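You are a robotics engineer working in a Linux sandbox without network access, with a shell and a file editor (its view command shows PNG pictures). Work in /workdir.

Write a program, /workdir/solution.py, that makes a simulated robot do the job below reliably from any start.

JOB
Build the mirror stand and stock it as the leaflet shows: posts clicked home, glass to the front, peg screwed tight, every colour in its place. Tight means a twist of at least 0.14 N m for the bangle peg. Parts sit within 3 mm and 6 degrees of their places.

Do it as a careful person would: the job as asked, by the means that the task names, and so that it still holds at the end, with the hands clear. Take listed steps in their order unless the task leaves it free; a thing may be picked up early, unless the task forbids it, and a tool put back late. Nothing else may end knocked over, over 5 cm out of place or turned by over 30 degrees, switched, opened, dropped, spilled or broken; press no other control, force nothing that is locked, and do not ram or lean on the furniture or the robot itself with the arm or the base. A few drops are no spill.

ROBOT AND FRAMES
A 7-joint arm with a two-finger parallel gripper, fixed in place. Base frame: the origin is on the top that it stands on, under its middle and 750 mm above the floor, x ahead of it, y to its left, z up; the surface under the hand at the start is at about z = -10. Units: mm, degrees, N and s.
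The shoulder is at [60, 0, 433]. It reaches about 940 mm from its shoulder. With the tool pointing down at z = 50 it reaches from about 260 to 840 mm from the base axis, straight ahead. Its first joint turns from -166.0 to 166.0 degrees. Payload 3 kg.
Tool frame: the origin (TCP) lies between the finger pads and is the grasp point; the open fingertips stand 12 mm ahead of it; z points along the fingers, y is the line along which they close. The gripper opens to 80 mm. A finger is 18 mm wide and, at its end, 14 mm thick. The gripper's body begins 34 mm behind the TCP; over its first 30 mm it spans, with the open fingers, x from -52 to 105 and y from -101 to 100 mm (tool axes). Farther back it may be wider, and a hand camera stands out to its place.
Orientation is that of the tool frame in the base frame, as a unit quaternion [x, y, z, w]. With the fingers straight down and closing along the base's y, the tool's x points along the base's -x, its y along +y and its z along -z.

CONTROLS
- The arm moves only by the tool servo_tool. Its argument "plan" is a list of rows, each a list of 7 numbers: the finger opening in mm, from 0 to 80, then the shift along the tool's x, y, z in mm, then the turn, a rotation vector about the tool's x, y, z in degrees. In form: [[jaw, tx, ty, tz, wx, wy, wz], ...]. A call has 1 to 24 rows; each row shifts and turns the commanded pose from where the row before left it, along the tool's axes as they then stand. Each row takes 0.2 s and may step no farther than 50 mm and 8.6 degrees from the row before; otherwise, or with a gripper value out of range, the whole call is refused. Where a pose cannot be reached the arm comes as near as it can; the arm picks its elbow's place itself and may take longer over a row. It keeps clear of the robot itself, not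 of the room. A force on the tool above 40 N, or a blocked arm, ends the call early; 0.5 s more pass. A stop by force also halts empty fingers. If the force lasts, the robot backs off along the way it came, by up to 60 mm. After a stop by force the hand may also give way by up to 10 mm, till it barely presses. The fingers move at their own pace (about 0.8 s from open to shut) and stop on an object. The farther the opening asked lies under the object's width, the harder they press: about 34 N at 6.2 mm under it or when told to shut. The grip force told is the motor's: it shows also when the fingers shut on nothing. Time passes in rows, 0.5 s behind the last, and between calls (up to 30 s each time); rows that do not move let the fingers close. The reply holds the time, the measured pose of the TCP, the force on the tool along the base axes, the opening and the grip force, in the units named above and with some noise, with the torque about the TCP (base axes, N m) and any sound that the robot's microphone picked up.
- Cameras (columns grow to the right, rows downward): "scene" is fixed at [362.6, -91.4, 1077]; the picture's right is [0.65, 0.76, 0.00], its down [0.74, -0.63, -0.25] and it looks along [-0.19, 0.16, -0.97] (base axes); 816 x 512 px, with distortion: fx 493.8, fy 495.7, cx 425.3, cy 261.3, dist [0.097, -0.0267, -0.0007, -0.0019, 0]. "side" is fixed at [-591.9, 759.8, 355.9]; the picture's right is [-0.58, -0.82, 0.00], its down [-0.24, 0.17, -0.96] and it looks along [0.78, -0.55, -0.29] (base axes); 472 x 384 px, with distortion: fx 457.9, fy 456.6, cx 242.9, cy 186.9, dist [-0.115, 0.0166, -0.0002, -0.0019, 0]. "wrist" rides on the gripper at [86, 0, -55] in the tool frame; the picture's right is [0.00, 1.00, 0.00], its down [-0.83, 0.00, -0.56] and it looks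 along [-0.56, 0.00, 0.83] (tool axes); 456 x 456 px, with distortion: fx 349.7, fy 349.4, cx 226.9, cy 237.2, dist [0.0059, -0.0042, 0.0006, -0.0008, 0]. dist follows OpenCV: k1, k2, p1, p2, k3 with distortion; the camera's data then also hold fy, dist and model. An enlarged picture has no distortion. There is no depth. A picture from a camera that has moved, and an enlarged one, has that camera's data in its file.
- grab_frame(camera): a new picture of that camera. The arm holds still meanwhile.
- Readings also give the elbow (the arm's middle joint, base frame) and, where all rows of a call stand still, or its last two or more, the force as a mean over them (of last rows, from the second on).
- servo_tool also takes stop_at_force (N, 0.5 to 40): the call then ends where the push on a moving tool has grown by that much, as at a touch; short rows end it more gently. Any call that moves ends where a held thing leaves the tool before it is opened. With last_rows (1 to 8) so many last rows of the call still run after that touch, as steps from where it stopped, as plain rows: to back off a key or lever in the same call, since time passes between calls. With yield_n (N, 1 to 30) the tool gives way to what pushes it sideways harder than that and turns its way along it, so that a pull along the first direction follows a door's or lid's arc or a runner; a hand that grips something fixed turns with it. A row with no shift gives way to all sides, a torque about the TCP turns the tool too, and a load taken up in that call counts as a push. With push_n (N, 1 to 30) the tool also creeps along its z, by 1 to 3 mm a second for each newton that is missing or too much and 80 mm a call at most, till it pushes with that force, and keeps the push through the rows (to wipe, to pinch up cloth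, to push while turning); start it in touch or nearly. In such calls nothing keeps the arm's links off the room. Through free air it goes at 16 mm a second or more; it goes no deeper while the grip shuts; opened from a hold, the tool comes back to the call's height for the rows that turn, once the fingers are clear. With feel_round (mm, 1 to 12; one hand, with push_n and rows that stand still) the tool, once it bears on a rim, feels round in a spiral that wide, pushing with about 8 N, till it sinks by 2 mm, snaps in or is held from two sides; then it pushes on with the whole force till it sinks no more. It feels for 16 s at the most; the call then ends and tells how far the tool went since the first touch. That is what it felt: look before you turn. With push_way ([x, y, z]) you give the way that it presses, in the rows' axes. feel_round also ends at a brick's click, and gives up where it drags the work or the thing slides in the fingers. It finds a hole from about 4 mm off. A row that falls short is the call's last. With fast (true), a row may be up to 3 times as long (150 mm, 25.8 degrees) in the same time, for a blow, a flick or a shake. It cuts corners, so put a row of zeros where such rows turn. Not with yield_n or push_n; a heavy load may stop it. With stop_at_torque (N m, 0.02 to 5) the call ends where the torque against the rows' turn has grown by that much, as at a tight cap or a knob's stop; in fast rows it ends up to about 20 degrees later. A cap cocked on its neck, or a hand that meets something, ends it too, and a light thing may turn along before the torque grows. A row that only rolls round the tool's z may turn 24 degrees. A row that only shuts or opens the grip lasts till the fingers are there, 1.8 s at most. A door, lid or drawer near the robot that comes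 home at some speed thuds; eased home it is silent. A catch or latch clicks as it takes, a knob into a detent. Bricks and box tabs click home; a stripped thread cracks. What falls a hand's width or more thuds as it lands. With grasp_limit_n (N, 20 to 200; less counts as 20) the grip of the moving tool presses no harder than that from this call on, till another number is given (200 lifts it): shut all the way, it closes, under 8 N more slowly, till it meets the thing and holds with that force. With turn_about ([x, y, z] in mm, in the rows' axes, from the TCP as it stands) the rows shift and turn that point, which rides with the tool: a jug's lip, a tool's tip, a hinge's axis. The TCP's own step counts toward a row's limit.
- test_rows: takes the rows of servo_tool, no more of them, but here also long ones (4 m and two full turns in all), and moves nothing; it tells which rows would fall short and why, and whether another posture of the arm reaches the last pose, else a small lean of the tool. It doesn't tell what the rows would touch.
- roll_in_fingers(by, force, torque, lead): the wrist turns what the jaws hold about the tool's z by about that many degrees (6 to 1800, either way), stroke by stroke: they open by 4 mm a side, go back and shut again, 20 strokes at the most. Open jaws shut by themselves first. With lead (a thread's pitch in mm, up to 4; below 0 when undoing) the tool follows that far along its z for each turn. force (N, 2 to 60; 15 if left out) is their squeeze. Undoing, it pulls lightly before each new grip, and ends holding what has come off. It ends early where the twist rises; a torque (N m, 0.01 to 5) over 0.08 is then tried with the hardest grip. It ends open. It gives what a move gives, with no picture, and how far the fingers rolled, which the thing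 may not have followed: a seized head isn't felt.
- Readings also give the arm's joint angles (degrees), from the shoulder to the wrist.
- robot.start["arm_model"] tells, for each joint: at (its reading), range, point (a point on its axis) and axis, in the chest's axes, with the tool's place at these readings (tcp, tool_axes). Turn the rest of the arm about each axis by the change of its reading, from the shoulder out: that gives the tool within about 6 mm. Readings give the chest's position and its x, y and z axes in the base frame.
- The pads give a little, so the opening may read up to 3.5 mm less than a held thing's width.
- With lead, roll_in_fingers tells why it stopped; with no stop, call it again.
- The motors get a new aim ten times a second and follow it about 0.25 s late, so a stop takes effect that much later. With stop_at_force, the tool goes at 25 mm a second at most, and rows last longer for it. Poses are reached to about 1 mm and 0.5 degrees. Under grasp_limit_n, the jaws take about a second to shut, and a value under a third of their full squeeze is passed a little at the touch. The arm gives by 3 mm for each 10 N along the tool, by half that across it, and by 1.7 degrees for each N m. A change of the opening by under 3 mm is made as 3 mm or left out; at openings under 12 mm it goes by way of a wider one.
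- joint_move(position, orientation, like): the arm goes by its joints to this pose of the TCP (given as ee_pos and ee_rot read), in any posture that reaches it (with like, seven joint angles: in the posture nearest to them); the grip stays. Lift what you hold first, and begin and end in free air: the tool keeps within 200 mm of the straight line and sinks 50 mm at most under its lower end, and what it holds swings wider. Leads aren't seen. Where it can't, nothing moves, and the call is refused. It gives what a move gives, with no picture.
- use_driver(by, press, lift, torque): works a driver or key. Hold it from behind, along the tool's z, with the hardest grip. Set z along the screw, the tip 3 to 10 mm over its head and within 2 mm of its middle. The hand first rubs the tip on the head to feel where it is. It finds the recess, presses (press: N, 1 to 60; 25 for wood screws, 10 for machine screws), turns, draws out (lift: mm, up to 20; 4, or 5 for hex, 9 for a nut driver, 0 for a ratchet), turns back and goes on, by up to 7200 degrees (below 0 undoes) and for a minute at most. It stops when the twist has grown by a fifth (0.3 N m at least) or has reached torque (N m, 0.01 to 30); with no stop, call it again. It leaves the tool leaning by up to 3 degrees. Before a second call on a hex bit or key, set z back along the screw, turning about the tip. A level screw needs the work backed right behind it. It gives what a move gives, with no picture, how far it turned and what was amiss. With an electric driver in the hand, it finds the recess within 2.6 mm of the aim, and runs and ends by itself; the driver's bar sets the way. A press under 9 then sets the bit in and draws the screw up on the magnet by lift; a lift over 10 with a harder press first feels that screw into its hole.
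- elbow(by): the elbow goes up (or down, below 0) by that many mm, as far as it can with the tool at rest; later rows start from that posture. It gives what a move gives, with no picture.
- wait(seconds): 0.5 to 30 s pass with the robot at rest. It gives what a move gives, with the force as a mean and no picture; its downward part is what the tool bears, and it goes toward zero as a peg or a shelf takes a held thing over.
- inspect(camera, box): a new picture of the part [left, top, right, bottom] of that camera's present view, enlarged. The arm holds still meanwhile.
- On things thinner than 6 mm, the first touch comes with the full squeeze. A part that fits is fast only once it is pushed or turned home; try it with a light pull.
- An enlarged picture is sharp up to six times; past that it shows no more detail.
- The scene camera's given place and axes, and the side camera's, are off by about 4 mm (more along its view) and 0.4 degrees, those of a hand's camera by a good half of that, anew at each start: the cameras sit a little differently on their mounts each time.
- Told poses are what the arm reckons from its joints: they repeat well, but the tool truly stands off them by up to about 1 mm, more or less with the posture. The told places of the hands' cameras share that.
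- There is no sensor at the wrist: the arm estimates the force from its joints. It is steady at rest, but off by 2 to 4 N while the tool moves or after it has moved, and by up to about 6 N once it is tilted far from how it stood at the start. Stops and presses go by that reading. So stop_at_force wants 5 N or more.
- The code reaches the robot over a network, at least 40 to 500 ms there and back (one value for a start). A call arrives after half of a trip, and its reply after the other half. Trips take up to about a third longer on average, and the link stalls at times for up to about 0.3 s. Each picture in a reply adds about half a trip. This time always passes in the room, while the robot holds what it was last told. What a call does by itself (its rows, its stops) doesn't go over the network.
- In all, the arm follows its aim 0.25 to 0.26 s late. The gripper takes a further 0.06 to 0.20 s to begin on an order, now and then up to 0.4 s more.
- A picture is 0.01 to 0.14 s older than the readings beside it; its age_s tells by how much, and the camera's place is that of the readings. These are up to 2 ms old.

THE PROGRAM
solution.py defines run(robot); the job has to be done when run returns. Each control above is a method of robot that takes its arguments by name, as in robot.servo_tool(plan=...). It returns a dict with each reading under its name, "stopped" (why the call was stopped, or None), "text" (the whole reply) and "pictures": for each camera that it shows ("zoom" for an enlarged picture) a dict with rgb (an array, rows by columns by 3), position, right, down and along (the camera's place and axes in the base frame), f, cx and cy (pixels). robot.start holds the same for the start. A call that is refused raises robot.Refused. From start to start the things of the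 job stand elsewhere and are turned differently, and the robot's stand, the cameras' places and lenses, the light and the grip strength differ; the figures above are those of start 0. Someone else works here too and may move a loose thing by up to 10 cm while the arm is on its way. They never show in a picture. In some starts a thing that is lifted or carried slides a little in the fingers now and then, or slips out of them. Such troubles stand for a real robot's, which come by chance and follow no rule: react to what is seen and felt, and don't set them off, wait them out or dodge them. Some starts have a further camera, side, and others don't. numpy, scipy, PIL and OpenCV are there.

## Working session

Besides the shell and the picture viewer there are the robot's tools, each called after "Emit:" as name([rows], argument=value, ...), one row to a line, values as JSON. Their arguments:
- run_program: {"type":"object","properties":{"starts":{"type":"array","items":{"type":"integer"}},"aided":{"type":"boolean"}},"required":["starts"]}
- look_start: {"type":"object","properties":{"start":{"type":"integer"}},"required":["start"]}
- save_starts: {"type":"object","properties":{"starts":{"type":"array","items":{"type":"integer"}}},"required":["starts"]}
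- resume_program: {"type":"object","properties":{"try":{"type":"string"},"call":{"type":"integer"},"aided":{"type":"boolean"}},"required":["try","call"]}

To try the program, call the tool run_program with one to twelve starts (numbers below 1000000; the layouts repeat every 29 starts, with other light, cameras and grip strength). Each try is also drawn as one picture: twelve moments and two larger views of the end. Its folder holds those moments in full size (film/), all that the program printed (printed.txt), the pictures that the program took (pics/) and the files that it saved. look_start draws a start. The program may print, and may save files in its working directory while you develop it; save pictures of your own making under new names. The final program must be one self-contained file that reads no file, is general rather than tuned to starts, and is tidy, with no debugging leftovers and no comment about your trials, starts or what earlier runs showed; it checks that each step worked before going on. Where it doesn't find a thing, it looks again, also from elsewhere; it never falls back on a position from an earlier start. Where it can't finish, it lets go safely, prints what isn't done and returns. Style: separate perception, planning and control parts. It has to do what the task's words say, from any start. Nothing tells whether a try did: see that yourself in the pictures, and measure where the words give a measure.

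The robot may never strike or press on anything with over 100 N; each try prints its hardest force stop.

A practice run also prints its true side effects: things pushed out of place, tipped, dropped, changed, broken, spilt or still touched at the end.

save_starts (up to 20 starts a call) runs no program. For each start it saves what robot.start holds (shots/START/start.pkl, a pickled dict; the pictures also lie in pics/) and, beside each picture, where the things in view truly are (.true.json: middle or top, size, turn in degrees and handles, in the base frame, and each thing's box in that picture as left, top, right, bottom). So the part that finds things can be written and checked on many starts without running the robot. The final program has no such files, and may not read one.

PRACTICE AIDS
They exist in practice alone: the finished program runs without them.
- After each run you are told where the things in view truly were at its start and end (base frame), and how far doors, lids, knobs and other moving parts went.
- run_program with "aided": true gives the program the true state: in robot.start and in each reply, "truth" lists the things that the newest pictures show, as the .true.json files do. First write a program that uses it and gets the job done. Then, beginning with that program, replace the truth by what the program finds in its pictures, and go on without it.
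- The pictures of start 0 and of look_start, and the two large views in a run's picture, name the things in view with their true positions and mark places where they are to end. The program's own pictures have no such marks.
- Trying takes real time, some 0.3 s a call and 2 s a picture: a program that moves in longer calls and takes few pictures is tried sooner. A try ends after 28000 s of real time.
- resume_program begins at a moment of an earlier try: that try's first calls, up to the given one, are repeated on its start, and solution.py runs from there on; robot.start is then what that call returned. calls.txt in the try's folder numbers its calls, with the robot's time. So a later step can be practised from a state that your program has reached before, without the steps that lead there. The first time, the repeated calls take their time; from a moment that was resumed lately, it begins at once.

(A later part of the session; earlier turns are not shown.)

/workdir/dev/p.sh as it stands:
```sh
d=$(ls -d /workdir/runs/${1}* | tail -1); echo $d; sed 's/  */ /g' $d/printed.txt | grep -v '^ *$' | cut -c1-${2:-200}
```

Emit:
run_program(starts=[16], aided=true)

```text
start 16: the program ran to its end; ended at 188 s after 122 calls; force stops 0; side effects: mirror post is still touched; picture: runs/011_start16/film.png
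truly, at the start (base frame, mm): mirror middle [344.0, 345.0, 65.0], turned -90.0 degrees; top rail middle [159.0, 343.0, 17.0], turned -90.0 degrees; bangle middle [400.0, -374.0, 11.0], turned -87.0 degrees; lipstick rack middle [218.0, -289.0, 17.0], turned -87.0 degrees; brush holder middle [247.0, -398.0, 25.0], turned -87.0 degrees; red lipstick middle [296.0, -353.0, 39.0], turned -98.0 degrees; pink lipstick middle [279.0, -318.0, 39.0], turned 174.0 degrees; orange lipstick middle [334.0, -358.0, 39.0], turned -87.0 degrees; purple lipstick middle [390.0, -447.0, 33.0], turned 113.0 degrees; teal nail polish middle [338.0, -238.0, 36.0], turned -87.0 degrees; yellow nail polish middle [292.0, -224.0, 36.0], turned -75.0 degrees; black powder brush middle [403.0, -234.0, 64.0], turned -87.0 degrees; white blusher brush middle [406.0, -289.0, 64.0], turned -87.0 degrees; grooved post middle [244.0, 404.0, 77.0], turned -90.0 degrees; grooved post middle [244.0, 344.0, 77.0], turned -90.0 degrees; bangle peg middle [245.0, 274.0, 29.0], turned 90.0 degrees
truly, at the end (base frame, mm): mirror middle [344.0, 345.0, 65.0], turned -90.0 degrees; top rail middle [159.0, 343.0, 17.0], turned -90.0 degrees; bangle middle [400.0, -374.0, 11.0], turned -87.0 degrees; lipstick rack middle [218.0, -289.0, 17.0], turned -87.0 degrees; brush holder middle [247.0, -398.0, 25.0], turned -87.0 degrees; red lipstick middle [296.0, -353.0, 39.0], turned -98.0 degrees; pink lipstick middle [279.0, -318.0, 39.0], turned 174.0 degrees; orange lipstick middle [334.0, -358.0, 39.0], turned -87.0 degrees; purple lipstick middle [390.0, -447.0, 33.0], turned 113.0 degrees; teal nail polish middle [338.0, -238.0, 36.0], turned -87.0 degrees; yellow nail polish middle [292.0, -224.0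, 36.0], turned -75.0 degrees; black powder brush middle [403.0, -234.0, 64.0], turned -87.0 degrees; white blusher brush middle [406.0, -289.0, 64.0], turned -87.0 degrees; grooved post middle [366.0, 91.0, 97.0], turned -87.0 degrees; grooved post middle [380.0, -83.0, 81.0], turned -87.0 degrees; bangle peg middle [245.0, 274.0, 29.0], turned 90.0 degrees
                                                                                                                                                                                                                                                                                                                                                                                                                                                                                                                                                                                                                                                                                                                                                                                                                                                                                                                                                                                                                                                                                                                                                                                                                                                                                                                                                                                                                                                                                                                                                                                                                                                                                                                                                                                                                                                                                                                                                                                                                                                                                                                       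                                                                                                                                                                                                   
open: ['second post', 'mirror', 'top rail', 'bangle peg', 'brush holder', 'lipstick rack', 'red lipstick', 'pink lipstick', 'orange lipstick', 'purple lipstick', 'teal nail polish', 'yellow nail polish', 'bangle', 'black powder brush', 'white blusher brush'] 176 s
```

```bash
cd /workdir/dev && bash p.sh | head -130
```

```text
/workdir/runs/011_start16
[26] board view 0.87
[26] board view 0.85
[26] board view 0.87
[26] board view 0.9
[26] board view 0.85
[26] board view 0.85
[26] finger view 0.91
[26] finger view 0.94
[26] calibration [ 2.08 -0.77 -1.19 0.06 0.6 0.1 0. 0.06 0.28 -0.06 -0.27 0.18 -0.03 -13.77 5.46 1.74 -0.6 ] 0.31
[26] board [319.49 4.12 17.74] -86.6
[34] tray 0.66 [ 314.58 -312.24 2.74] -86.57
[45] tray 0.77 [251.96 341.31 2.74] -89.37
[46] mirror dz 0.26
[46] top rail dz 0.26
[46] bangle dz 0.26
[46] lipstick rack dz 0.26
[46] brush holder dz -0.24
[46] red lipstick dz 0.26
[46] pink lipstick dz 0.26
[46] orange lipstick dz 0.26
[46] purple lipstick dz 0.26
[46] teal nail polish dz 0.26
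[46] yellow nail polish dz 0.26
[46] black powder brush dz -0.24
[46] white blusher brush dz -0.24
[46] second post dz 0.26
[46] first post dz 0.26
[46] bangle peg dz 0.26
[46] MARK 71 s
[46] == first post 0.07 0.3 lean 0.0 [ 0. 0. 125.] h 0.0 [ 61.86 18.28 0. 155.34 0. 6.38 -28.14] [ -14.13 13.6 0. 165.71 0. 0.68 -107.53]
[49] check first post 0.86 0.88 [-1.56 1.08 -0.09 0.01 0.07 0.18]
[53] at grasp False [0.08 0.11 0.63] [-0.41 0.36 0.27]
[54] grip 21.4 22 41.3 [-1.75 -0.65 0.09]
[58] held 0.87 [-0.28 -0.14 0.48] [-0.22 -0.28 -0.09]
[59] seat 0.92 62 [-0.12 -0.01 0.04 0. 0. -0.03]
[61] above [ 0.64 0.09 14.46] [-0.14 0.08 0.22] [-4.5 -1. 1.2]
[62] enter False [-0.48 -0.09 5.96] [-2.9 -1.1 1.2]
[63] < servo_tool stopped in row 5: the force on the tool changed by as much as was asked; the commanded pose now lies on the row's line, as far along as the tool got {'stopped in row 5': "the force o
[63] down True [ 0.34 -0.13 1.75] [-2.2 -1.9 0.8]
[64] < servo_tool stopped in row 11: the force on the tool changed by as much as was asked; the commanded pose now lies on the row's line, as far along as the tool got {'heard': 'snap', 'stopped in ro
[64] pressed [ 0.15 -0.51 0.45] [-3.6 -1.9 4.6] heard: snap
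[65] eased [ 0.64 -0.22 0.55] [-3.2 -2.6 -5.3]
[68] check first post 0.85 0.96 [ 0.68 0.1 0.28 -0.54 0.04 0.47]
[68] placed first post True 0.65 0.7
[68] MARK 104 s
[68] == second post 0.2 0.18 lean 7.0 [ 0. 0.37 124.98] h 0.0 [ 59.14 22.71 5.91 143.59 13.74 17.27 51.41] [ 16.16 12.64 1.64 162.93 7.04 11.3 7.4 ]
[70] check second post 0.58 0.88 [3.06 1.12 0.53 0.02 0.12 0.28]
Setback: the second post has shifted
[70] MARK 108 s
[70] == second post 0.2 0.18 lean 7.0 [ 0. 0.37 124.98] h 0.0 [ 58.9 22.82 5.81 143.13 13.75 17.74 50.81] [ 16.16 12.64 1.64 162.93 7.04 11.3 7.4 ]
[72] check second post 0.57 0.89 [-0.16 -0.06 0.32 0.21 0.12 0.34]
[76] at grasp False [-0.33 -0.09 0.05] [-0. -0.19 -0.16]
[77] grip 22.0 22 40.6 [-2.29 0.11 0.95]
[81] held 0.75 [ 0.96 -0.21 0.71] [-0.14 0.27 -0.09]
[82] seat 0.81 35 [-0.07 0.11 -0.11 -0. 0. -0.01]
[84] above [-0.24 -0.17 14.73] [-0.17 -0.05 0.04] [-2.1 -1.6 2.1]
[85] < servo_tool stopped in row 4: the force on the tool changed by as much as was asked; the commanded pose now lies on the row's line, as far along as the tool got {'stopped in row 4': "the force o
[85] enter True [ 0.15 0.15 13.23] [-2.7 -1.4 1.4]
[87] above [ 0.26 0.24 15.43] [-0.17 -0.05 0.04] [-5. -0.1 0.2]
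[88] < servo_tool stopped in row 4: the force on the tool changed by as much as was asked; the commanded pose now lies on the row's line, as far along as the tool got {'stopped in row 4': "the force o
[88] enter True [-0.05 0.15 13.03] [-3.9 -0.6 0.7]
[90] above [-0.04 0.24 15.04] [ 0.02 0.41 -0.43] [-2.8 -0.7 0.3]
[91] < servo_tool stopped in row 5: the force on the tool changed by as much as was asked; the commanded pose now lies on the row's line, as far along as the tool got {'stopped in row 5': "the force o
[91] enter True [ 0.55 0.45 13.24] [-2.7 0.9 -0.1]
[93] above [-0.05 -0.01 15.73] [-0.17 -0.05 0.16] [-3.1 -0.3 1.8]
[94] < servo_tool stopped in row 5: the force on the tool changed by as much as was asked; the commanded pose now lies on the row's line, as far along as the tool got {'stopped in row 5': "the force o
[94] enter True [ 0.04 0.12 12.93] [-2.5 -1.4 5. ]
[96] above [ 0.26 0.07 14.33] [-0.16 -0.05 0.16] [-3. -0.2 0.5]
[97] < servo_tool stopped in row 4: the force on the tool changed by as much as was asked; the commanded pose now lies on the row's line, as far along as the tool got {'stopped in row 4': "the force o
[97] enter True [ 0.26 -0.11 13.03] [-3.2 -0.1 1.7]
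[99] above [-0.45 0.32 14.43] [ 0.19 -0.27 0.14] [-2.1 -0.8 1. ]
[100] < servo_tool stopped in row 5: the force on the tool changed by as much as was asked; the commanded pose now lies on the row's line, as far along as the tool got {'stopped in row 5': "the force 
[100] enter True [-0.05 0.04 13.24] [-2.4 -0.4 2.2]
[102] above [-0.14 -0.2 14.93] [ 0.18 -0.04 0.02] [-2.7 -0.3 1.2]
[103] < servo_tool stopped in row 5: the force on the tool changed by as much as was asked; the commanded pose now lies on the row's line, as far along as the tool got {'stopped in row 5': "the force 
[103] enter True [ 0.16 -0.09 13.13] [-3.1 0.3 2.1]
[105] above [ 0.26 -0.36 14.83] [-0.42 0.17 -0.06] [-3. -1.4 0.5]
[106] < servo_tool stopped in row 5: the force on the tool changed by as much as was asked; the commanded pose now lies on the row's line, as far along as the tool got {'stopped in row 5': "the force 
[106] enter True [ 0.45 -0.34 12.93] [-4.5 -2.4 10.6]
[108] above [-0.34 0.54 15.14] [ 0.18 -0.16 0.02] [-2.7 -1.4 1.3]
[109] < servo_tool stopped in row 5: the force on the tool changed by as much as was asked; the commanded pose now lies on the row's line, as far along as the tool got {'stopped in row 5': "the force 
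[109] enter True [ 0.35 0.64 13.13] [-1.8 -0.4 2. ]
[111] above [-0.95 -0.13 14.64] [ 0.06 -0.05 0.03] [-2.5 -0.6 1.4]
[112] < servo_tool stopped in row 6: the force on the tool changed by as much as was asked; the commanded pose now lies on the row's line, as far along as the tool got {'stopped in row 6': "the force 
[112] enter True [ 0.24 -0.4 12.73] [-2.7 -0.9 0.2]
[114] above [-0.83 0.63 14.34] [ 0.17 -0.04 -0.09] [-3.4 -1.1 1.3]
[115] < servo_tool stopped in row 5: the force on the tool changed by as much as was asked; the commanded pose now lies on the row's line, as far along as the tool got {'stopped in row 5': "the force 
[115] enter True [ 0.66 0.45 12.83] [-3.2 -0.6 1.3]
[117] above [-0.15 -0.34 14.54] [ 0.09 -0.05 0.49] [-2.9 -0.7 1.7]
[118] < servo_tool stopped in row 6: the force on the tool changed by as much as was asked; the commanded pose now lies on the row's line, as far along as the tool got {'stopped in row 6': "the force 
[118] enter True [-0.06 -0.22 12.93] [-1.7 -0.4 1. ]
[120] above [-0.43 -0.19 14.84] [-0.08 0.63 0.03] [-3.1 -0.7 1.3]
[121] < servo_tool stopped in row 4: the force on the tool changed by as much as was asked; the commanded pose now lies on the row's line, as far along as the tool got {'stopped in row 4': "the force 
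[121] enter True [-0.14 0.83 12.74] [-3.9 -0.7 2.4]
Setback: the second post does not go into its place
ENDED holding
[122] MARK 176 s
open: ['second post', 'mirror', 'top rail', 'bangle peg', 'brush holder', 'lipstick rack', 'red lipstick', 'pink lipstick', 'orange lipstick', 'purple lipstick', 'teal nail polish', 'yellow nail polis
```

```bash
cd /workdir && wc -l dev/parts/*.py dev/*.py && cat dev/parts/10_geom.py dev/parts/20_kit.py
```

```text
   247 dev/parts/10_geom.py
   335 dev/parts/20_kit.py
   283 dev/parts/30_view.py
    61 dev/parts/32_layout.py
   122 dev/parts/50_plan.py
   264 dev/parts/52_plan2.py
   112 dev/parts/60_control.py
    95 dev/parts/62_eyes.py
   133 dev/parts/64_hand.py
    57 dev/parts/70_job.py
     6 dev/build.py
    16 dev/dbg.py
    79 dev/dev.py
    58 dev/kin0.py
    16 dev/lay.py
    21 dev/m1.py
    45 dev/m2.py
    32 dev/m3.py
    23 dev/m4.py
    31 dev/meas.py
    14 dev/mont.py
    34 dev/plant.py
  1715 dev/sol.py
     8 dev/t1.py
    10 dev/t2.py
    13 dev/t3.py
    12 dev/t4.py
    18 dev/t5.py
    10 dev/t6.py
     6 dev/t7.py
     9 dev/tr.py
    49 dev/vis.py
    52 dev/x1.py
    13 dev/x2.py
  3999 total
"""Builds the mirror stand and stocks it in the order of its leaflet.

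The parts of this file: geometry helpers, the kit's shapes, perception (edge and
colour fits of those shapes), planning (kinematics, clearances, grasps), control
(moves and fits) and the job.  Lengths are in mm, angles in degrees, and poses
are 4 x 4 matrices in the robot's base frame.
"""
import copy
import itertools

import cv2
import numpy as np
from scipy import ndimage, optimize
from scipy.spatial.transform import Rotation

# ============================================================== geometry helpers

UP = np.array([0.0, 0.0, 1.0])


def pose(x=0.0, y=0.0, z=0.0, yaw=0.0):
    c, s = np.cos(np.radians(yaw)), np.sin(np.radians(yaw))
    return np.array([[c, -s, 0, x], [s, c, 0, y], [0, 0, 1, z], [0, 0, 0, 1.0]])


def turn(x=0.0, y=0.0, z=0.0):
    """The pose that turns by a rotation vector."""
    T = np.eye(4)
    T[:3, :3] = cv2.Rodrigues(np.radians([x, y, z]))[0]
    return T


def twist(v):
    """The pose of a shift v[:3] and a rotation vector v[3:]."""
    T = turn(*v[3:6])
    T[:3, 3] = v[:3]
    return T


def inv(T):
    I = np.eye(4)
    I[:3, :3] = T[:3, :3].T
    I[:3, 3] = -T[:3, :3].T @ T[:3, 3]
    return I


def apply(T, points):
    return np.asarray(points, float) @ T[:3, :3].T + T[:3, 3]


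def shifted(T, by):
    S = T.copy()
    S[:3, 3] += by
    return S


def raised(T, dz):
    return shifted(T, (0, 0, dz))


def rotvec(T):
    return np.degrees(Rotation.from_matrix(T[:3, :3]).as_rotvec())


def yaw_of(T, axis=0):
    return np.degrees(np.arctan2(T[1, axis], T[0, axis]))


def wrap(angle, period=360.0):
    return (angle + period / 2) % period - period / 2


def norm(v):
    return np.linalg.norm(v, axis=-1)


def unit(v):
    return v / np.maximum(norm(v), 1e-9)[..., None]


def angle_between(a, b):
    return np.degrees(np.arccos(np.clip(np.dot(a, b), -1, 1)))


def blend(A, B, t):
    """The pose a fraction t of the way from A to B."""
    T = A @ turn(*rotvec(inv(A) @ B) * t)
    T[:3, 3] = A[:3, 3] + t * (B[:3, 3] - A[:3, 3])
    return T


def apart(A, B):
    """The distance and the angle between two poses."""
    return norm(A[:3, 3] - B[:3, 3]), norm(rotvec(inv(A) @ B))


class Boxes:
    """A set of oriented boxes: their poses and half sizes."""

    def __init__(self, poses=(), halves=()):
        self.T = np.asarray(poses, float).reshape(-1, 4, 4)
        self.half = np.asarray(halves, float).reshape(-1, 3)

    @classmethod
    def spans(cls, *spans):
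        """Upright boxes from (x0, x1, y0, y1, z0, z1) each."""
        s = np.array(spans, float).reshape(-1, 3, 2)
        return cls([pose(*c) for c in s.mean(2)], abs(s[..., 1] - s[..., 0]) / 2)

    @classmethod
    def drum(cls, r, z0, z1, x=0.0, y=0.0):
        """Four boxes that make an octagon round an upright cylinder."""
        return cls([pose(x, y, (z0 + z1) / 2, a) for a in (0, 45, 90, 135)],
                   [(r, 0.415 * r, (z1 - z0) / 2)] * 4)

    def __add__(self, other):
        return Boxes(np.concatenate([self.T, other.T]), np.concatenate([self.half, other.half]))

    def at(self, T):
        return Boxes(T @ self.T, self.half)

    def grown(self, by):
        return Boxes(self.T, np.maximum(self.half + by, 0.01))

    def corners(self):
        signs = np.array(list(itertools.product((-1, 1), repeat=3)))
        local = self.half[:, None] * signs
        return (local @ self.T[:, :3, :3].transpose(0, 2, 1) + self.T[:, None, :3, 3]).reshape(-1, 3)

    def local(self, points):
        return (points[None] - self.T[:, None, :3, 3]) @ self.T[:, :3, :3]

    def distance(self, points):
        """Each point's distance to the nearest box."""
        if not len(self.T):
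            return np.full(len(points), np.inf)
        return norm(np.maximum(abs(self.local(points)) - self.half[:, None], 0)).min(0)

    def within(self, point, radius):
        keep = norm(np.maximum(abs(self.local(point[None])[:, 0]) - self.half, 0)) < radius
        return Boxes(self.T[keep], self.half[keep])

    def hide(self, points, eye):
        """Which points lie behind a box as seen from the eye."""
        if not len(self.T):
            return np.zeros(len(points), bool)
        p = self.local(points)
        d = self.local(eye[None]) - p
        d = np.where(abs(d) < 1e-9, 1e-9, d)
        a, b = (-self.half[:, None] - p) / d, (self.half[:, None] - p) / d
        enter, leave = np.minimum(a, b).max(2), np.maximum(a, b).min(2)
        return ((enter < leave) & (leave > 0) & (enter < 1)).any(0)


def box_clearance(moving, poses, fixed, enough=30.0):
    """The least gap between boxes carried to each pose and fixed boxes; below 0 they overlap."""
    poses = np.asarray(poses).reshape(-1, 4, 4)
    gaps = np.full(len(poses), enough)
    for T, half in zip(moving.T, moving.half):
        A = poses @ T
        near = norm(np.maximum(abs(fixed.local(A[:, :3, 3])) - fixed.half[:, None], 0)) - norm(half) < gaps
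        j, i = np.nonzero(near & (gaps > -5))
        Ra = A[i, :3, :3].transpose(0, 2, 1)
        R, t = Ra @ fixed.T[j, :3, :3], (Ra @ (fixed.T[j, :3, 3] - A[i, :3, 3])[..., None])[..., 0]
        other = fixed.half[j]
        gap = np.maximum((abs(t) - half - (abs(R) * other[:, None]).sum(2)).max(1),
                         (abs((t[..., None] * R).sum(1)) - other - (abs(R) * half[:, None]).sum(1)).max(1))
        k = gap < gaps[i]
        axes = unit(np.cross(np.eye(3)[None, :, None], R[k].transpose(0, 2, 1)[:, None]).reshape(-1, 9, 3) + 1e-7)
        across = abs((axes * t[k, None]).sum(2)) - abs(axes) @ half - (abs(axes @ R[k]) * other[k, None]).sum(2)
        np.minimum.at(gaps, i[k], np.maximum(gap[k], across.max(1)))
    return gaps


class Edges:
    """Sample points on a shape's edges.

    A row holds a point, the edge's direction, the normals of its two faces and
    whether the surface is smooth there, so that it only shows as an outline.
    """

    def __init__(self, rows=()):
        self.rows = np.asarray(rows, float).reshape(-1, 13)
        self.points = self.rows[:, :3]

    def __add__(self, other):
        return Edges(np.vstack([self.rows, other.rows]))

    def at(self, T):
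        rows = self.rows.copy()
        rows[:, :12] = (rows[:, :12].reshape(-1, 3) @ T[:3, :3].T).reshape(-1, 12)
        rows[:, :3] += T[:3, 3]
        return Edges(rows)

    def facing(self, eye):
        sight = eye - self.points
        a, b = ((sight * self.rows[:, k:k + 3]).sum(1) > 0 for k in (6, 9))
        return np.where(self.rows[:, 12] > 0, a ^ b, a | b)

    @classmethod
    def line(cls, a, b, n1=UP, n2=UP, step=3.0, smooth=False, trim=1.0):
        a, b = np.asarray(a, float), np.asarray(b, float)
        length, d = norm(b - a), unit(b - a)
        trim = min(trim, length / 4)
        n = max(1, round((length - 2 * trim) / step))
        along = trim + (np.arange(n) + 0.5) * (length - 2 * trim) / n
        return cls([[*(a + t * d), *d, *n1, *n2, smooth] for t in along])

    @classmethod
    def rectangle(cls, hx, hy, z, face=UP, hole=False, step=3.0, trim=1.0):
        """The rim of a level face, or of a hole in one."""
        out = cls()
        for n, h, w in (((1, 0), hx, hy), ((0, 1), hy, hx), ((-1, 0), hx, hy), ((0, -1), hy, hx)):
            n = np.array([*n, 0.0])
            mid, d = n * h + UP * z, np.cross(UP, n) * w
            out += cls.line(mid - d, mid + d, face, face if hole else n, step, trim=trim)
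        return out

    @classmethod
    def block(cls, hx, hy, z0, z1, step=3.0):
        out = cls.rectangle(hx, hy, z1, step=step) + cls.rectangle(hx, hy, z0, -UP, step=step)
        for sx, sy in itertools.product((-1, 1), repeat=2):
            out += cls.line((sx * hx, sy * hy, z0), (sx * hx, sy * hy, z1), (sx, 0, 0), (0, sy, 0),
                            step * 1.5, smooth=True)
        return out

    @classmethod
    def circle(cls, r, z, n1=(0, 1), n2=(0, 1), step=3.0, smooth=False):
        """A level circle; the faces' normals are given as (outward, upward)."""
        n = max(10, round(2 * np.pi * r / step))
        angles = np.arange(n) * 2 * np.pi / n
        return cls([[r * c, r * s, z, -s, c, 0, n1[0] * c, n1[0] * s, n1[1], n2[0] * c, n2[0] * s, n2[1], smooth]
                    for c, s in zip(np.cos(angles), np.sin(angles))])

    @classmethod
    def lathe(cls, profile, step=3.0, soft=()):
        """A turned solid from its (radius, height) profile; corners listed in soft show no crease."""
        p = np.array(profile, float)
        normals = [(0, -1)] + [tuple(unit(np.array([d[1], -d[0]]))) for d in np.diff(p, axis=0)] + [(0, 1)]
        parts = [cls.circle(r, z, normals[k], normals[k + 1], step, k in soft) for k, (r, z) in enumerate(p)]
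        c, s = np.cos(np.radians(5)), np.sin(np.radians(5))
        rib = cls()
        for (r0, z0), (r1, z1), (nr, nz) in zip(p, p[1:], normals[1:]):
            if z1 - z0 > 2:
                rib += cls.line((r0, 0, z0), (r1, 0, z1), (nr * c, nr * s, nz), (nr * c, -nr * s, nz), step, True, 0.5)
        parts += [rib.at(pose(yaw=a)) for a in range(0, 360, 10)]
        return cls(np.vstack([part.rows for part in parts]))


# ============================================================== the kit's shapes


class Shape:
    """What is known of a rigid thing: its edges and the boxes that it fills."""

    def __init__(self, edges, boxes=Boxes(), profile=None):
        self.edges, self.boxes = edges, boxes
        self.profile = None if profile is None else np.array(profile, float)

    def visible(self, eye):
        """The edge samples that an eye, given in the shape's frame, can see."""
        rows = self.edges.rows[self.edges.facing(eye)]
        if self.profile is None:
            return rows[~self.boxes.grown(-1.0).hide(rows[:, :3], eye)]
        ray = rows[:, None, :3] + unit(eye - rows[:, None, :3]) * np.arange(2.0, 120, 3)[:, None]
        radius = np.interp(ray[..., 2], self.profile[:, 1], self.profile[:, 0], 0, 0)
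        return rows[~(norm(ray[..., :2]) < radius - 0.4).any(1)]

    @classmethod
    def turned(cls, profile, drums, step=3.0, soft=()):
        boxes = sum((Boxes.drum(*drum) for drum in drums), Boxes())
        return cls(Edges.lathe(profile, step, soft), boxes, profile)


# The board's frame lies in the middle of its top: x to the right, y to the back.
BOARD_THICKNESS = 21.0
MORTISES = ((-88, 55), (88, 55))
STUD = (125, -25)
STUD_HEIGHT = 13.0
HOLDER_POCKET = (-135, -22)
RACK_POCKET = (-32, -35)
WELLS = {"teal nail polish": (62, -48), "yellow nail polish": (62, 0)}
POCKET_DEPTH = 12.0
SOCKETS = {"red lipstick": -49.5, "pink lipstick": -16.5, "orange lipstick": 16.5, "purple lipstick": 49.5}
SOCKET_DEPTH = 24.0
BRUSH_HOLES = {"black powder brush": 20, "white blusher brush": -20}
BRUSH_HOLE_DEPTH = 40.0
TENON, POST_TOP, PIN_TOP = 12.0, 138.0, 148.0
CHAMFER = 0.7

# A tray's frame lies in the middle of its floor, turned about like the board's.
TRAY_HALF = (115, 135)
TRAY_FLOOR, TRAY_RIM = 6.0, 4.0
POST_STANDS = ((0, -5), (-60, -5))
MIRROR_STAND = (0, 95)
RAIL_STAND = (0, -90, 8)
BRUSH_STANDS = {"black powder brush": (-75, 90), "white blusher brush": (-20, 90)}
POST_STAND_HEIGHT, MIRROR_STAND_HEIGHT, BRUSH_STAND_HEIGHT = 24.0, 32.0, 32.0

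# The leaflet's frame lies in the middle of its lower edge, z up along the sheet.
LEAFLET_PLACE = pose(0, 172, -BOARD_THICKNESS) @ turn(x=-30)  # about, in the board's frame
LEAFLET_SIZE = (420, 297)


def board_shape():
    edges = Edges.rectangle(170, 75, 0, trim=14, step=6)
    holes = Edges.rectangle(68.3, 18.35, 0, hole=True).at(pose(*RACK_POCKET))
    holes += Edges.rectangle(18.35, 40.3, 0, hole=True).at(pose(*HOLDER_POCKET))
    for xy in MORTISES:
        holes += Edges.rectangle(6.15, 9.15, 0, hole=True, step=1.5).at(pose(*xy))
    for xy in WELLS.values():
        holes += Edges.circle(14.3, 0, step=2.5).at(pose(*xy))
    boxes = Boxes.spans((-170, 170, -75, 75, -BOARD_THICKNESS, 0)) + Boxes.drum(4, 0, STUD_HEIGHT, *STUD)
    return Shape(edges + holes.at(pose(z=-CHAMFER)), boxes)


def tray_shape(fittings):
    x, y = TRAY_HALF
    edges = Edges.rectangle(x - 0.3, y - 0.3, TRAY_RIM, trim=14, step=6)
    spans = [(-x, x, -y, y, -TRAY_FLOOR, 0)]
    for s in (-1, 1):
        spans += [(s * x, s * (x - 4.5), -y + 4, y - 4, 0, TRAY_RIM), (-x + 4, x - 4, s * y, s * (y - 4.5), 0, TRAY_RIM)]
    spans += [(cx - hx, cx + hx, cy - hy, cy + hy, 0, h) for cx, cy, hx, hy, h in fittings]
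    return Shape(edges, Boxes.spans(*spans))


def leaflet_shape():
    w, h = LEAFLET_SIZE[0] / 2, LEAFLET_SIZE[1]
    front = (0, -1, 0)
    corners = [(-w, 0, 0), (w, 0, 0), (w, 0, h), (-w, 0, h), (-w, 0, 0)]
    edges = sum((Edges.line(a, b, front, front, 8) for a, b in zip(corners, corners[1:])), Edges())
    return Shape(edges, Boxes.spans((-w, w, 0, 6, 0, h), (-w + 30, w - 30, 0, 130, 0, h - 60)))


def post_shape():
    edges = Edges.lathe([(3.5, POST_TOP - 2), (3.5, PIN_TOP - 3.5), (2.1, PIN_TOP)], 1.5)
    edges += Edges.block(5.8, 8.8, 0, TENON - 1)
    boxes = Boxes.spans((-5.5, 5.5, -8.5, 8.5, 0, POST_TOP - 2), (-3.5, 3.5, -3.5, 3.5, POST_TOP - 4, PIN_TOP))
    for s in (-1, 1):
        edges += Edges.block(10.75, 3.55, TENON + 0.2, POST_TOP - 0.2, 2.5).at(pose(y=s * 7.2))
        boxes += Boxes.spans((-11, 11, s * 3.4, s * 11, TENON, POST_TOP))
    return Shape(edges, boxes)


def block_shape(hx, hy, h, rounding, step, extra=Edges()):
    """A block whose rounded edges show a little inside its size."""
    edges = Edges.block(hx - rounding, hy - rounding, rounding, h - rounding, step)
    return Shape(edges + extra, Boxes.spans((-hx, hx, -hy, hy, 0, h)))


def copies(edges, places):
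    return sum((edges.at(pose(*xy)) for xy in places), Edges())


def rack_shape():
    sockets = copies(Edges.rectangle(9.8, 9.8, 28 - CHAMFER, hole=True), [(x, 0) for x in SOCKETS.values()])
    shape = block_shape(68, 18, 28, 0.45, 4, sockets)
    walls = [(x - 6.7, x + 6.7) for x in (-33, 0, 33)] + [(-68, -59.3), (59.3, 68)]
    shape.boxes = Boxes.spans((-68, 68, 9.8, 18, 0, 28), (-68, 68, -18, -9.8, 0, 28), *[(*x, -18, 18, 0, 28) for x in walls])
    return shape


def bangle_shape():
    edges = Edges.circle(28.4, 16, step=2.5) + Edges.circle(27.1, 16, step=2.5)
    boxes = Boxes([pose(yaw=a) @ pose(28, 0, 8) for a in range(0, 360, 30)], [(2, 8, 8)] * 12)
    return Shape(edges, boxes)


def brush_shape(head, tip):
    profile = [(4.5, 0), (6, 3), (6.6, 71), (7.1, 89), (head, 111), (tip, 123)]
    drums = [(6.7, 0, 91), ((7 + head) / 2, 91, 102), (head - 1, 102, 117), (tip, 117, 123)]
    return Shape.turned(profile, drums, 2.5, soft=(1,))


def peg_shape():
    shape = Shape.turned([(20, 0), (20, 40), (17, 48), (10, 52)], [(20, 0, 47), (14, 47, 52)], soft=(1, 2, 3))
    shape.edges += Edges.circle(5, 0, (0, -1), (0, -1), 2)
    return shape


def finger_marks():
    """The edges of the open fingers' pads, in the tool's frame."""
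    x, tip, heel, side = 8.8, 9.55, -5.4, (1, 0, 0)
    edges = Edges()
    for s in (-1, 1):
        for a, b in (((x, 41, tip), (x, 49, tip)), ((x, 41, heel), (x, 47, heel)), ((-x, 41, heel), (-x, 47, heel)),
                     ((x, 49.15, 9), (x, 49.15, -5)), ((-7, 48.2, heel), (6, 48.2, heel))):
            edges += Edges.line(np.multiply(a, (1, s, 1)), np.multiply(b, (1, s, 1)), side, side, 0.4, trim=0.5)
    return Shape(edges)


BOARD = board_shape()
PARTS_TRAY = tray_shape([(*xy, 15, 15, POST_STAND_HEIGHT) for xy in POST_STANDS]
                        + [(x, MIRROR_STAND[1], 9, 12, MIRROR_STAND_HEIGHT) for x in (-55, 55)]
                        + [(x, RAIL_STAND[1], 5, 25, RAIL_STAND[2]) for x in (-50, 50)])
STOCK_TRAY = tray_shape([(*xy, 11, 11, BRUSH_STAND_HEIGHT) for xy in BRUSH_STANDS.values()])
LEAFLET = leaflet_shape()
FINGER_MARKS = finger_marks()

# The robot's stand and trunk in the base frame, and its hand in the tool's frame.
STAND = Boxes.spans((-196, 147, -130, 215, 70, 100)) + Boxes.drum(118, -20, 70) + Boxes.drum(28, 100, 1300, -159, 175)
TRUNK = Boxes.spans((-95, 105, -92, 92, 100, 118)) + Boxes.drum(70, 100, 240, 60, 0) + Boxes.drum(58, 240, 500, 60, 0)
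CAMERA = pose(84.9, -0.8, -54.4) @ turn(y=-34.21) @ pose(yaw=90)  # the wrist camera as told, in the tool's frame
PALM = (Boxes.spans((-14, 14, -101, 100, -40, -34), (-20, 20, -102, 101, -60, -38), (-24, 24, -104, 102, -100, -60),
                    (-53, -24, -15, 15, -100, -50), (-32, 32, -105, 92, -135, -98), (72, 106, -15, 15, -80, -47))
        + Boxes.drum(45, -165, -98) + Boxes([pose(55, 0, -83) @ turn(y=-24)], [(36, 5, 6)]))


def finger_boxes(opening, closed=None):
    """The fingers at an opening, or all that they sweep from there to a narrower one."""
    inner, outer = (opening if closed is None else closed) / 2, opening / 2
    spans = []
    for s in (-1, 1):
        spans += [(-6.5, 6.5, s * inner, s * (outer + 14), 9, 12), (-8.8, 8.8, s * inner, s * (outer + 14), -7, 9.5),
                  (-10, 10, s * (inner + 8), s * (outer + 21), -18, -7),
                  (-11, 11, s * (inner + 8), s * (outer + 28), -34, -18)]
    return Boxes.spans(*spans)


DOWN = np.diag([-1.0, 1.0, -1.0, 1.0])
PAD_MIDDLE = 3.0  # the pads' two grooves cross this far ahead of the TCP


class Grasp:
    """A way to hold a thing: the tool's pose in the thing's frame, the width there and a cost."""

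    def __init__(self, T, width, cost=0.0):
        self.T, self.width, self.cost, self.family = T, width, cost, None
        self.lean = angle_between(T[:3, 2], -UP)


def grasps(points, yaws, leans, width, roll=0):
    """Grasps at points (x, y, z, cost), closing across the given yaws, leaning either way."""
    return [Grasp(pose(*p[:3], yaw) @ turn(x=roll) @ DOWN @ turn(y=lean) @ pose(z=-PAD_MIDDLE),
                  width, p[3] + abs(lean) / 30)
            for p in points for yaw in yaws for lean in {s * a for a in leans for s in (1, -1)}]


class Kind:
    """A sort of loose part.  Its frame lies in the middle of its foot as it stands in place.

    It looks the same after a turn by symmetry (0: round); stand is how deep it sits in its holder on the tray.
    """

    def __init__(self, shape, height, symmetry, ways_to_hold, stand=0.0):
        self.shape, self.height, self.stand = shape, height, stand
        clear = box_clearance(PALM, [grasp.T for grasp in ways_to_hold], shape.boxes) > 1.5
        self.grasps = list(itertools.compress(ways_to_hold, clear))
        self.round = symmetry == 0
        self.turns = range(0, 360, symmetry or 15)
        self.middle = np.array([0, 0, height / 2])
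        spins = np.array([pose(yaw=a) for a in self.turns])
        for grasp in self.grasps:  # grasps that the symmetry makes alike share a family
            grasp.family = min(T.tobytes() for T in np.rint(100 * spins @ grasp.T + 0.01).astype(int))

    def aligned(self, T, like):
        """Of the poses that look the same as T, the one nearest to another."""
        D = inv(T) @ like
        yaw = np.degrees(np.arctan2(D[1, 0] - D[0, 1], D[0, 0] + D[1, 1]))
        return T @ pose(yaw=yaw if self.round else yaw - wrap(yaw, self.turns.step))

    def misfit(self, T, wanted):
        """How far a part's middle is from where it is wanted, and by what angle it is off."""
        middle = pose(*self.middle)
        return apart(T @ middle, self.aligned(wanted, T) @ middle)


HALVES, CROSSWISE, QUARTERS, ALL_ROUND = (0, 180), (90, 270), (0, 90, 180, 270), range(0, 360, 15)
LEANS = (0, 7, 14, 22, 30, 40, 50)

POST = Kind(post_shape(), PIN_TOP, 180, grasps([(0, 0, 122, 0)], QUARTERS, LEANS, 22), POST_STAND_HEIGHT)
MIRROR = Kind(block_shape(82, 3, 124, 0.1, 4), 124, 360,
              grasps([(x, 0, z, abs(x) / 10 + (z - 102) / 30) for x in (0, -15, 15, -30, 30) for z in (102, 113)],
                     HALVES, (0, 10, 20, 25, 30, 35), 6), MIRROR_STAND_HEIGHT)
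RAIL = Kind(block_shape(102, 11, 12, 0.35, 5, copies(Edges.circle(3.7, 12, step=1.2), [(-88, 0), (88, 0)])), 12, 180,
            grasps([(x, 0, z, abs(x) / 15 + (z - 6) / 10) for x in (0, -25, 25, -70, 70, -93, 93) for z in (6, 10.5)],
                   HALVES, LEANS + (56,), 22))
PEG = Kind(peg_shape(), 52, 0, grasps([(0, 0, 30, 0)], ALL_ROUND, (0, 35, 40, 45, 50), 39)
           + grasps([(0, 0, 24, -2)], ALL_ROUND, (70, 90, 110), 39)
           + sum((grasps([(0, 0, 26, 3)], ALL_ROUND, (0,), 52, roll) for roll in (-90, 90)), []))
HOLDER = Kind(block_shape(18, 40, 45, 0.45, 3, copies(Edges.circle(6.9, 45 - CHAMFER, step=1.5), [(0, -20), (0, 20)])),
              45, 180, grasps([(0, y, z, abs(y) / 15 + (z - 36) / 10) for y in (0, -15, 15, -30, 30) for z in (36, 44)],
                              CROSSWISE, LEANS + (60,), 36))
RACK = Kind(rack_shape(), 28, 180,
            grasps([(x, 0, z, abs(x) / 20 + (z - 22) / 10) for x in (0, -20, 20, -40, 40, -58, 58) for z in (22, 28)],
                   HALVES, LEANS, 36)
            + [grasp for x, wall in ((0, 13.4), (-33, 13.4), (33, 13.4), (-63.65, 8.7), (63.65, 8.7))
               for z, leans in ((22, (0,)), (28, (0, 5)), (30.5, (0, 8, 14)))
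               for grasp in grasps([(x, 0, z, abs(x) / 20 + (z - 22) / 3)], CROSSWISE, leans, wall)])
LIPSTICK = Kind(block_shape(9.5, 9.5, 72, 0.45, 2.5, Edges.rectangle(9.4, 9.4, 24, step=2.5, trim=2)), 72, 90,
                grasps([(0, 0, 62, 0), (0, 0, 68, 0.3)], QUARTERS, LEANS, 19))
POLISH = Kind(Shape.turned([(13.9, 0), (13.9, 29), (8.1, 36), (7.1, 66)], [(14, 0, 34), (7.5, 34, 66)], 2.5), 66, 0,
              grasps([(0, 0, 57, 0)], ALL_ROUND, (0, 45), 14) + grasps([(0, 0, 57, 2)], ALL_ROUND, (11, 20, 32), 14))
BANGLE = Kind(bangle_shape(), 16, 0, grasps([(0, 0, 12, 0), (0, 0, 15, 0.4)], ALL_ROUND, (0, 15, 30, 45), 60))
BY_HANDLE = (grasps([(0, 0, z, abs(z - 75) / 30) for z in (80, 65, 50)], ALL_ROUND, (45,), 13)
             + grasps([(0, 0, z, abs(z - 75) / 30 - 2) for z in range(10, 81, 7)], ALL_ROUND, (90,), 13)
             + grasps([(0, 0, z, abs(z - 75) / 30) for z in (12, 40, 70)], ALL_ROUND, (110, 130), 13))
POWDER_BRUSH = Kind(brush_shape(16, 10.6), 123, 0, grasps([(0, 0, 111, 0)], ALL_ROUND, (0, 60, 90), 30) + BY_HANDLE,
                    BRUSH_STAND_HEIGHT)
BLUSHER_BRUSH = Kind(brush_shape(11, 7.5), 123, 0, grasps([(0, 0, 111, 0)], ALL_ROUND, (0, 60, 90), 20) + BY_HANDLE,
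                     BRUSH_STAND_HEIGHT)

KINDS = {"first post": POST, "second post": POST, "mirror": MIRROR, "top rail": RAIL, "bangle peg": PEG,
         "brush holder": HOLDER, "lipstick rack": RACK, **dict.fromkeys(SOCKETS, LIPSTICK),
         **dict.fromkeys(WELLS, POLISH), "bangle": BANGLE,
         "black powder brush": POWDER_BRUSH, "white blusher brush": BLUSHER_BRUSH}


class Seat:
    """A place for a part: its pose there, how far above it starts to enter, and how far it may be left to sink."""

    def __init__(self, T, entry=0.0, sink=0.0, press=0.0):
        self.T, self.entry, self.sink, self.press = T, entry, sink, press


SEATS = {  # in the board's frame
    "first post": Seat(pose(*MORTISES[1], -TENON), TENON, press=30),
    "second post": Seat(pose(*MORTISES[0], -TENON), TENON, press=30),
    "mirror": Seat(pose(0, 55), POST_TOP - TENON, press=10),
    "top rail": Seat(pose(0, 55, POST_TOP - TENON), PIN_TOP - POST_TOP, press=20),
    "bangle peg": Seat(pose(*STUD), STUD_HEIGHT),
    "brush holder": Seat(pose(*HOLDER_POCKET, -POCKET_DEPTH), POCKET_DEPTH, 6),
    "lipstick rack": Seat(pose(*RACK_POCKET, -POCKET_DEPTH), POCKET_DEPTH, 9),
    **{name: Seat(pose(*RACK_POCKET) @ pose(x, 0, 28 - POCKET_DEPTH - SOCKET_DEPTH), SOCKET_DEPTH, 16)
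       for name, x in SOCKETS.items()},
    **{name: Seat(pose(*xy, -POCKET_DEPTH), POCKET_DEPTH, 6) for name, xy in WELLS.items()},
    "bangle": Seat(pose(*STUD), 52, 12),
    **{name: Seat(pose(*HOLDER_POCKET) @ pose(0, y, 45 - POCKET_DEPTH - BRUSH_HOLE_DEPTH), BRUSH_HOLE_DEPTH, 26)
       for name, y in BRUSH_HOLES.items()}}
STEPS = (("first post", "second post"), ("mirror",), ("top rail",), ("bangle peg",), ("lipstick rack", "brush holder"),
         tuple(SOCKETS), ("yellow nail polish", "teal nail polish", "bangle"), tuple(BRUSH_HOLES))


class Part:
    def __init__(self, name):
        self.name, self.kind = name, KINDS[name]
        self.T = None  # where it is, if known and not in the hand
        self.placed = False

    @property
    def middle(self):
        return apply(self.T, self.kind.middle)


class World:
    """Where everything is, as far as it has been seen."""

    def __init__(self):
        self.board = self.parts_tray = self.stock_tray = self.leaflet = None
        self.parts = {name: Part(name) for name in KINDS}

    @property
    def table(self):
        return self.board[2, 3] - BOARD_THICKNESS

    def seat(self, part):
        seat = SEATS[part.name]
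        return Seat(self.board @ seat.T, seat.entry, seat.sink, seat.press)

    def over_table(self, points):
        """Which points lie within the spread of things that stand on the table."""
        feet = [apply(T, np.array([(x, y, 0) for x in (-1, 1) for y in (-1, 1)]) * (*TRAY_HALF, 0))
                for T in (self.parts_tray, self.stock_tray)] + [np.zeros((1, 3))]
        hull = cv2.convexHull(np.vstack(feet)[:, :2].astype(np.float32))
        return np.array([cv2.pointPolygonTest(hull, (float(x), float(y)), False) > 0 for x, y, _ in points])

    def fixtures(self):
        if self.board is None:
            return Boxes()
        return (Boxes.spans((-1500, 1500, -1500, 1500, self.table - 100, self.table)) + BOARD.boxes.at(self.board)
                + PARTS_TRAY.boxes.at(self.parts_tray) + STOCK_TRAY.boxes.at(self.stock_tray)
                + LEAFLET.boxes.at(self.leaflet))

    def assembly(self):
        """The shape of the board with what is fixed on it."""
        fixed = [(p.kind.shape, SEATS[p.name].T) for p in self.parts.values() if p.placed and p.kind in (POST, RACK, HOLDER)]
        return Shape(sum((shape.edges.at(T) for shape, T in fixed), BOARD.edges),
                     sum((shape.boxes.at(T) for shape, T in fixed), BOARD.boxes))

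    def obstacles(self, *but):
        known = [p for p in self.parts.values() if p.T is not None and p not in but]
        return sum((p.kind.shape.boxes.at(p.T) for p in known), self.fixtures())
```

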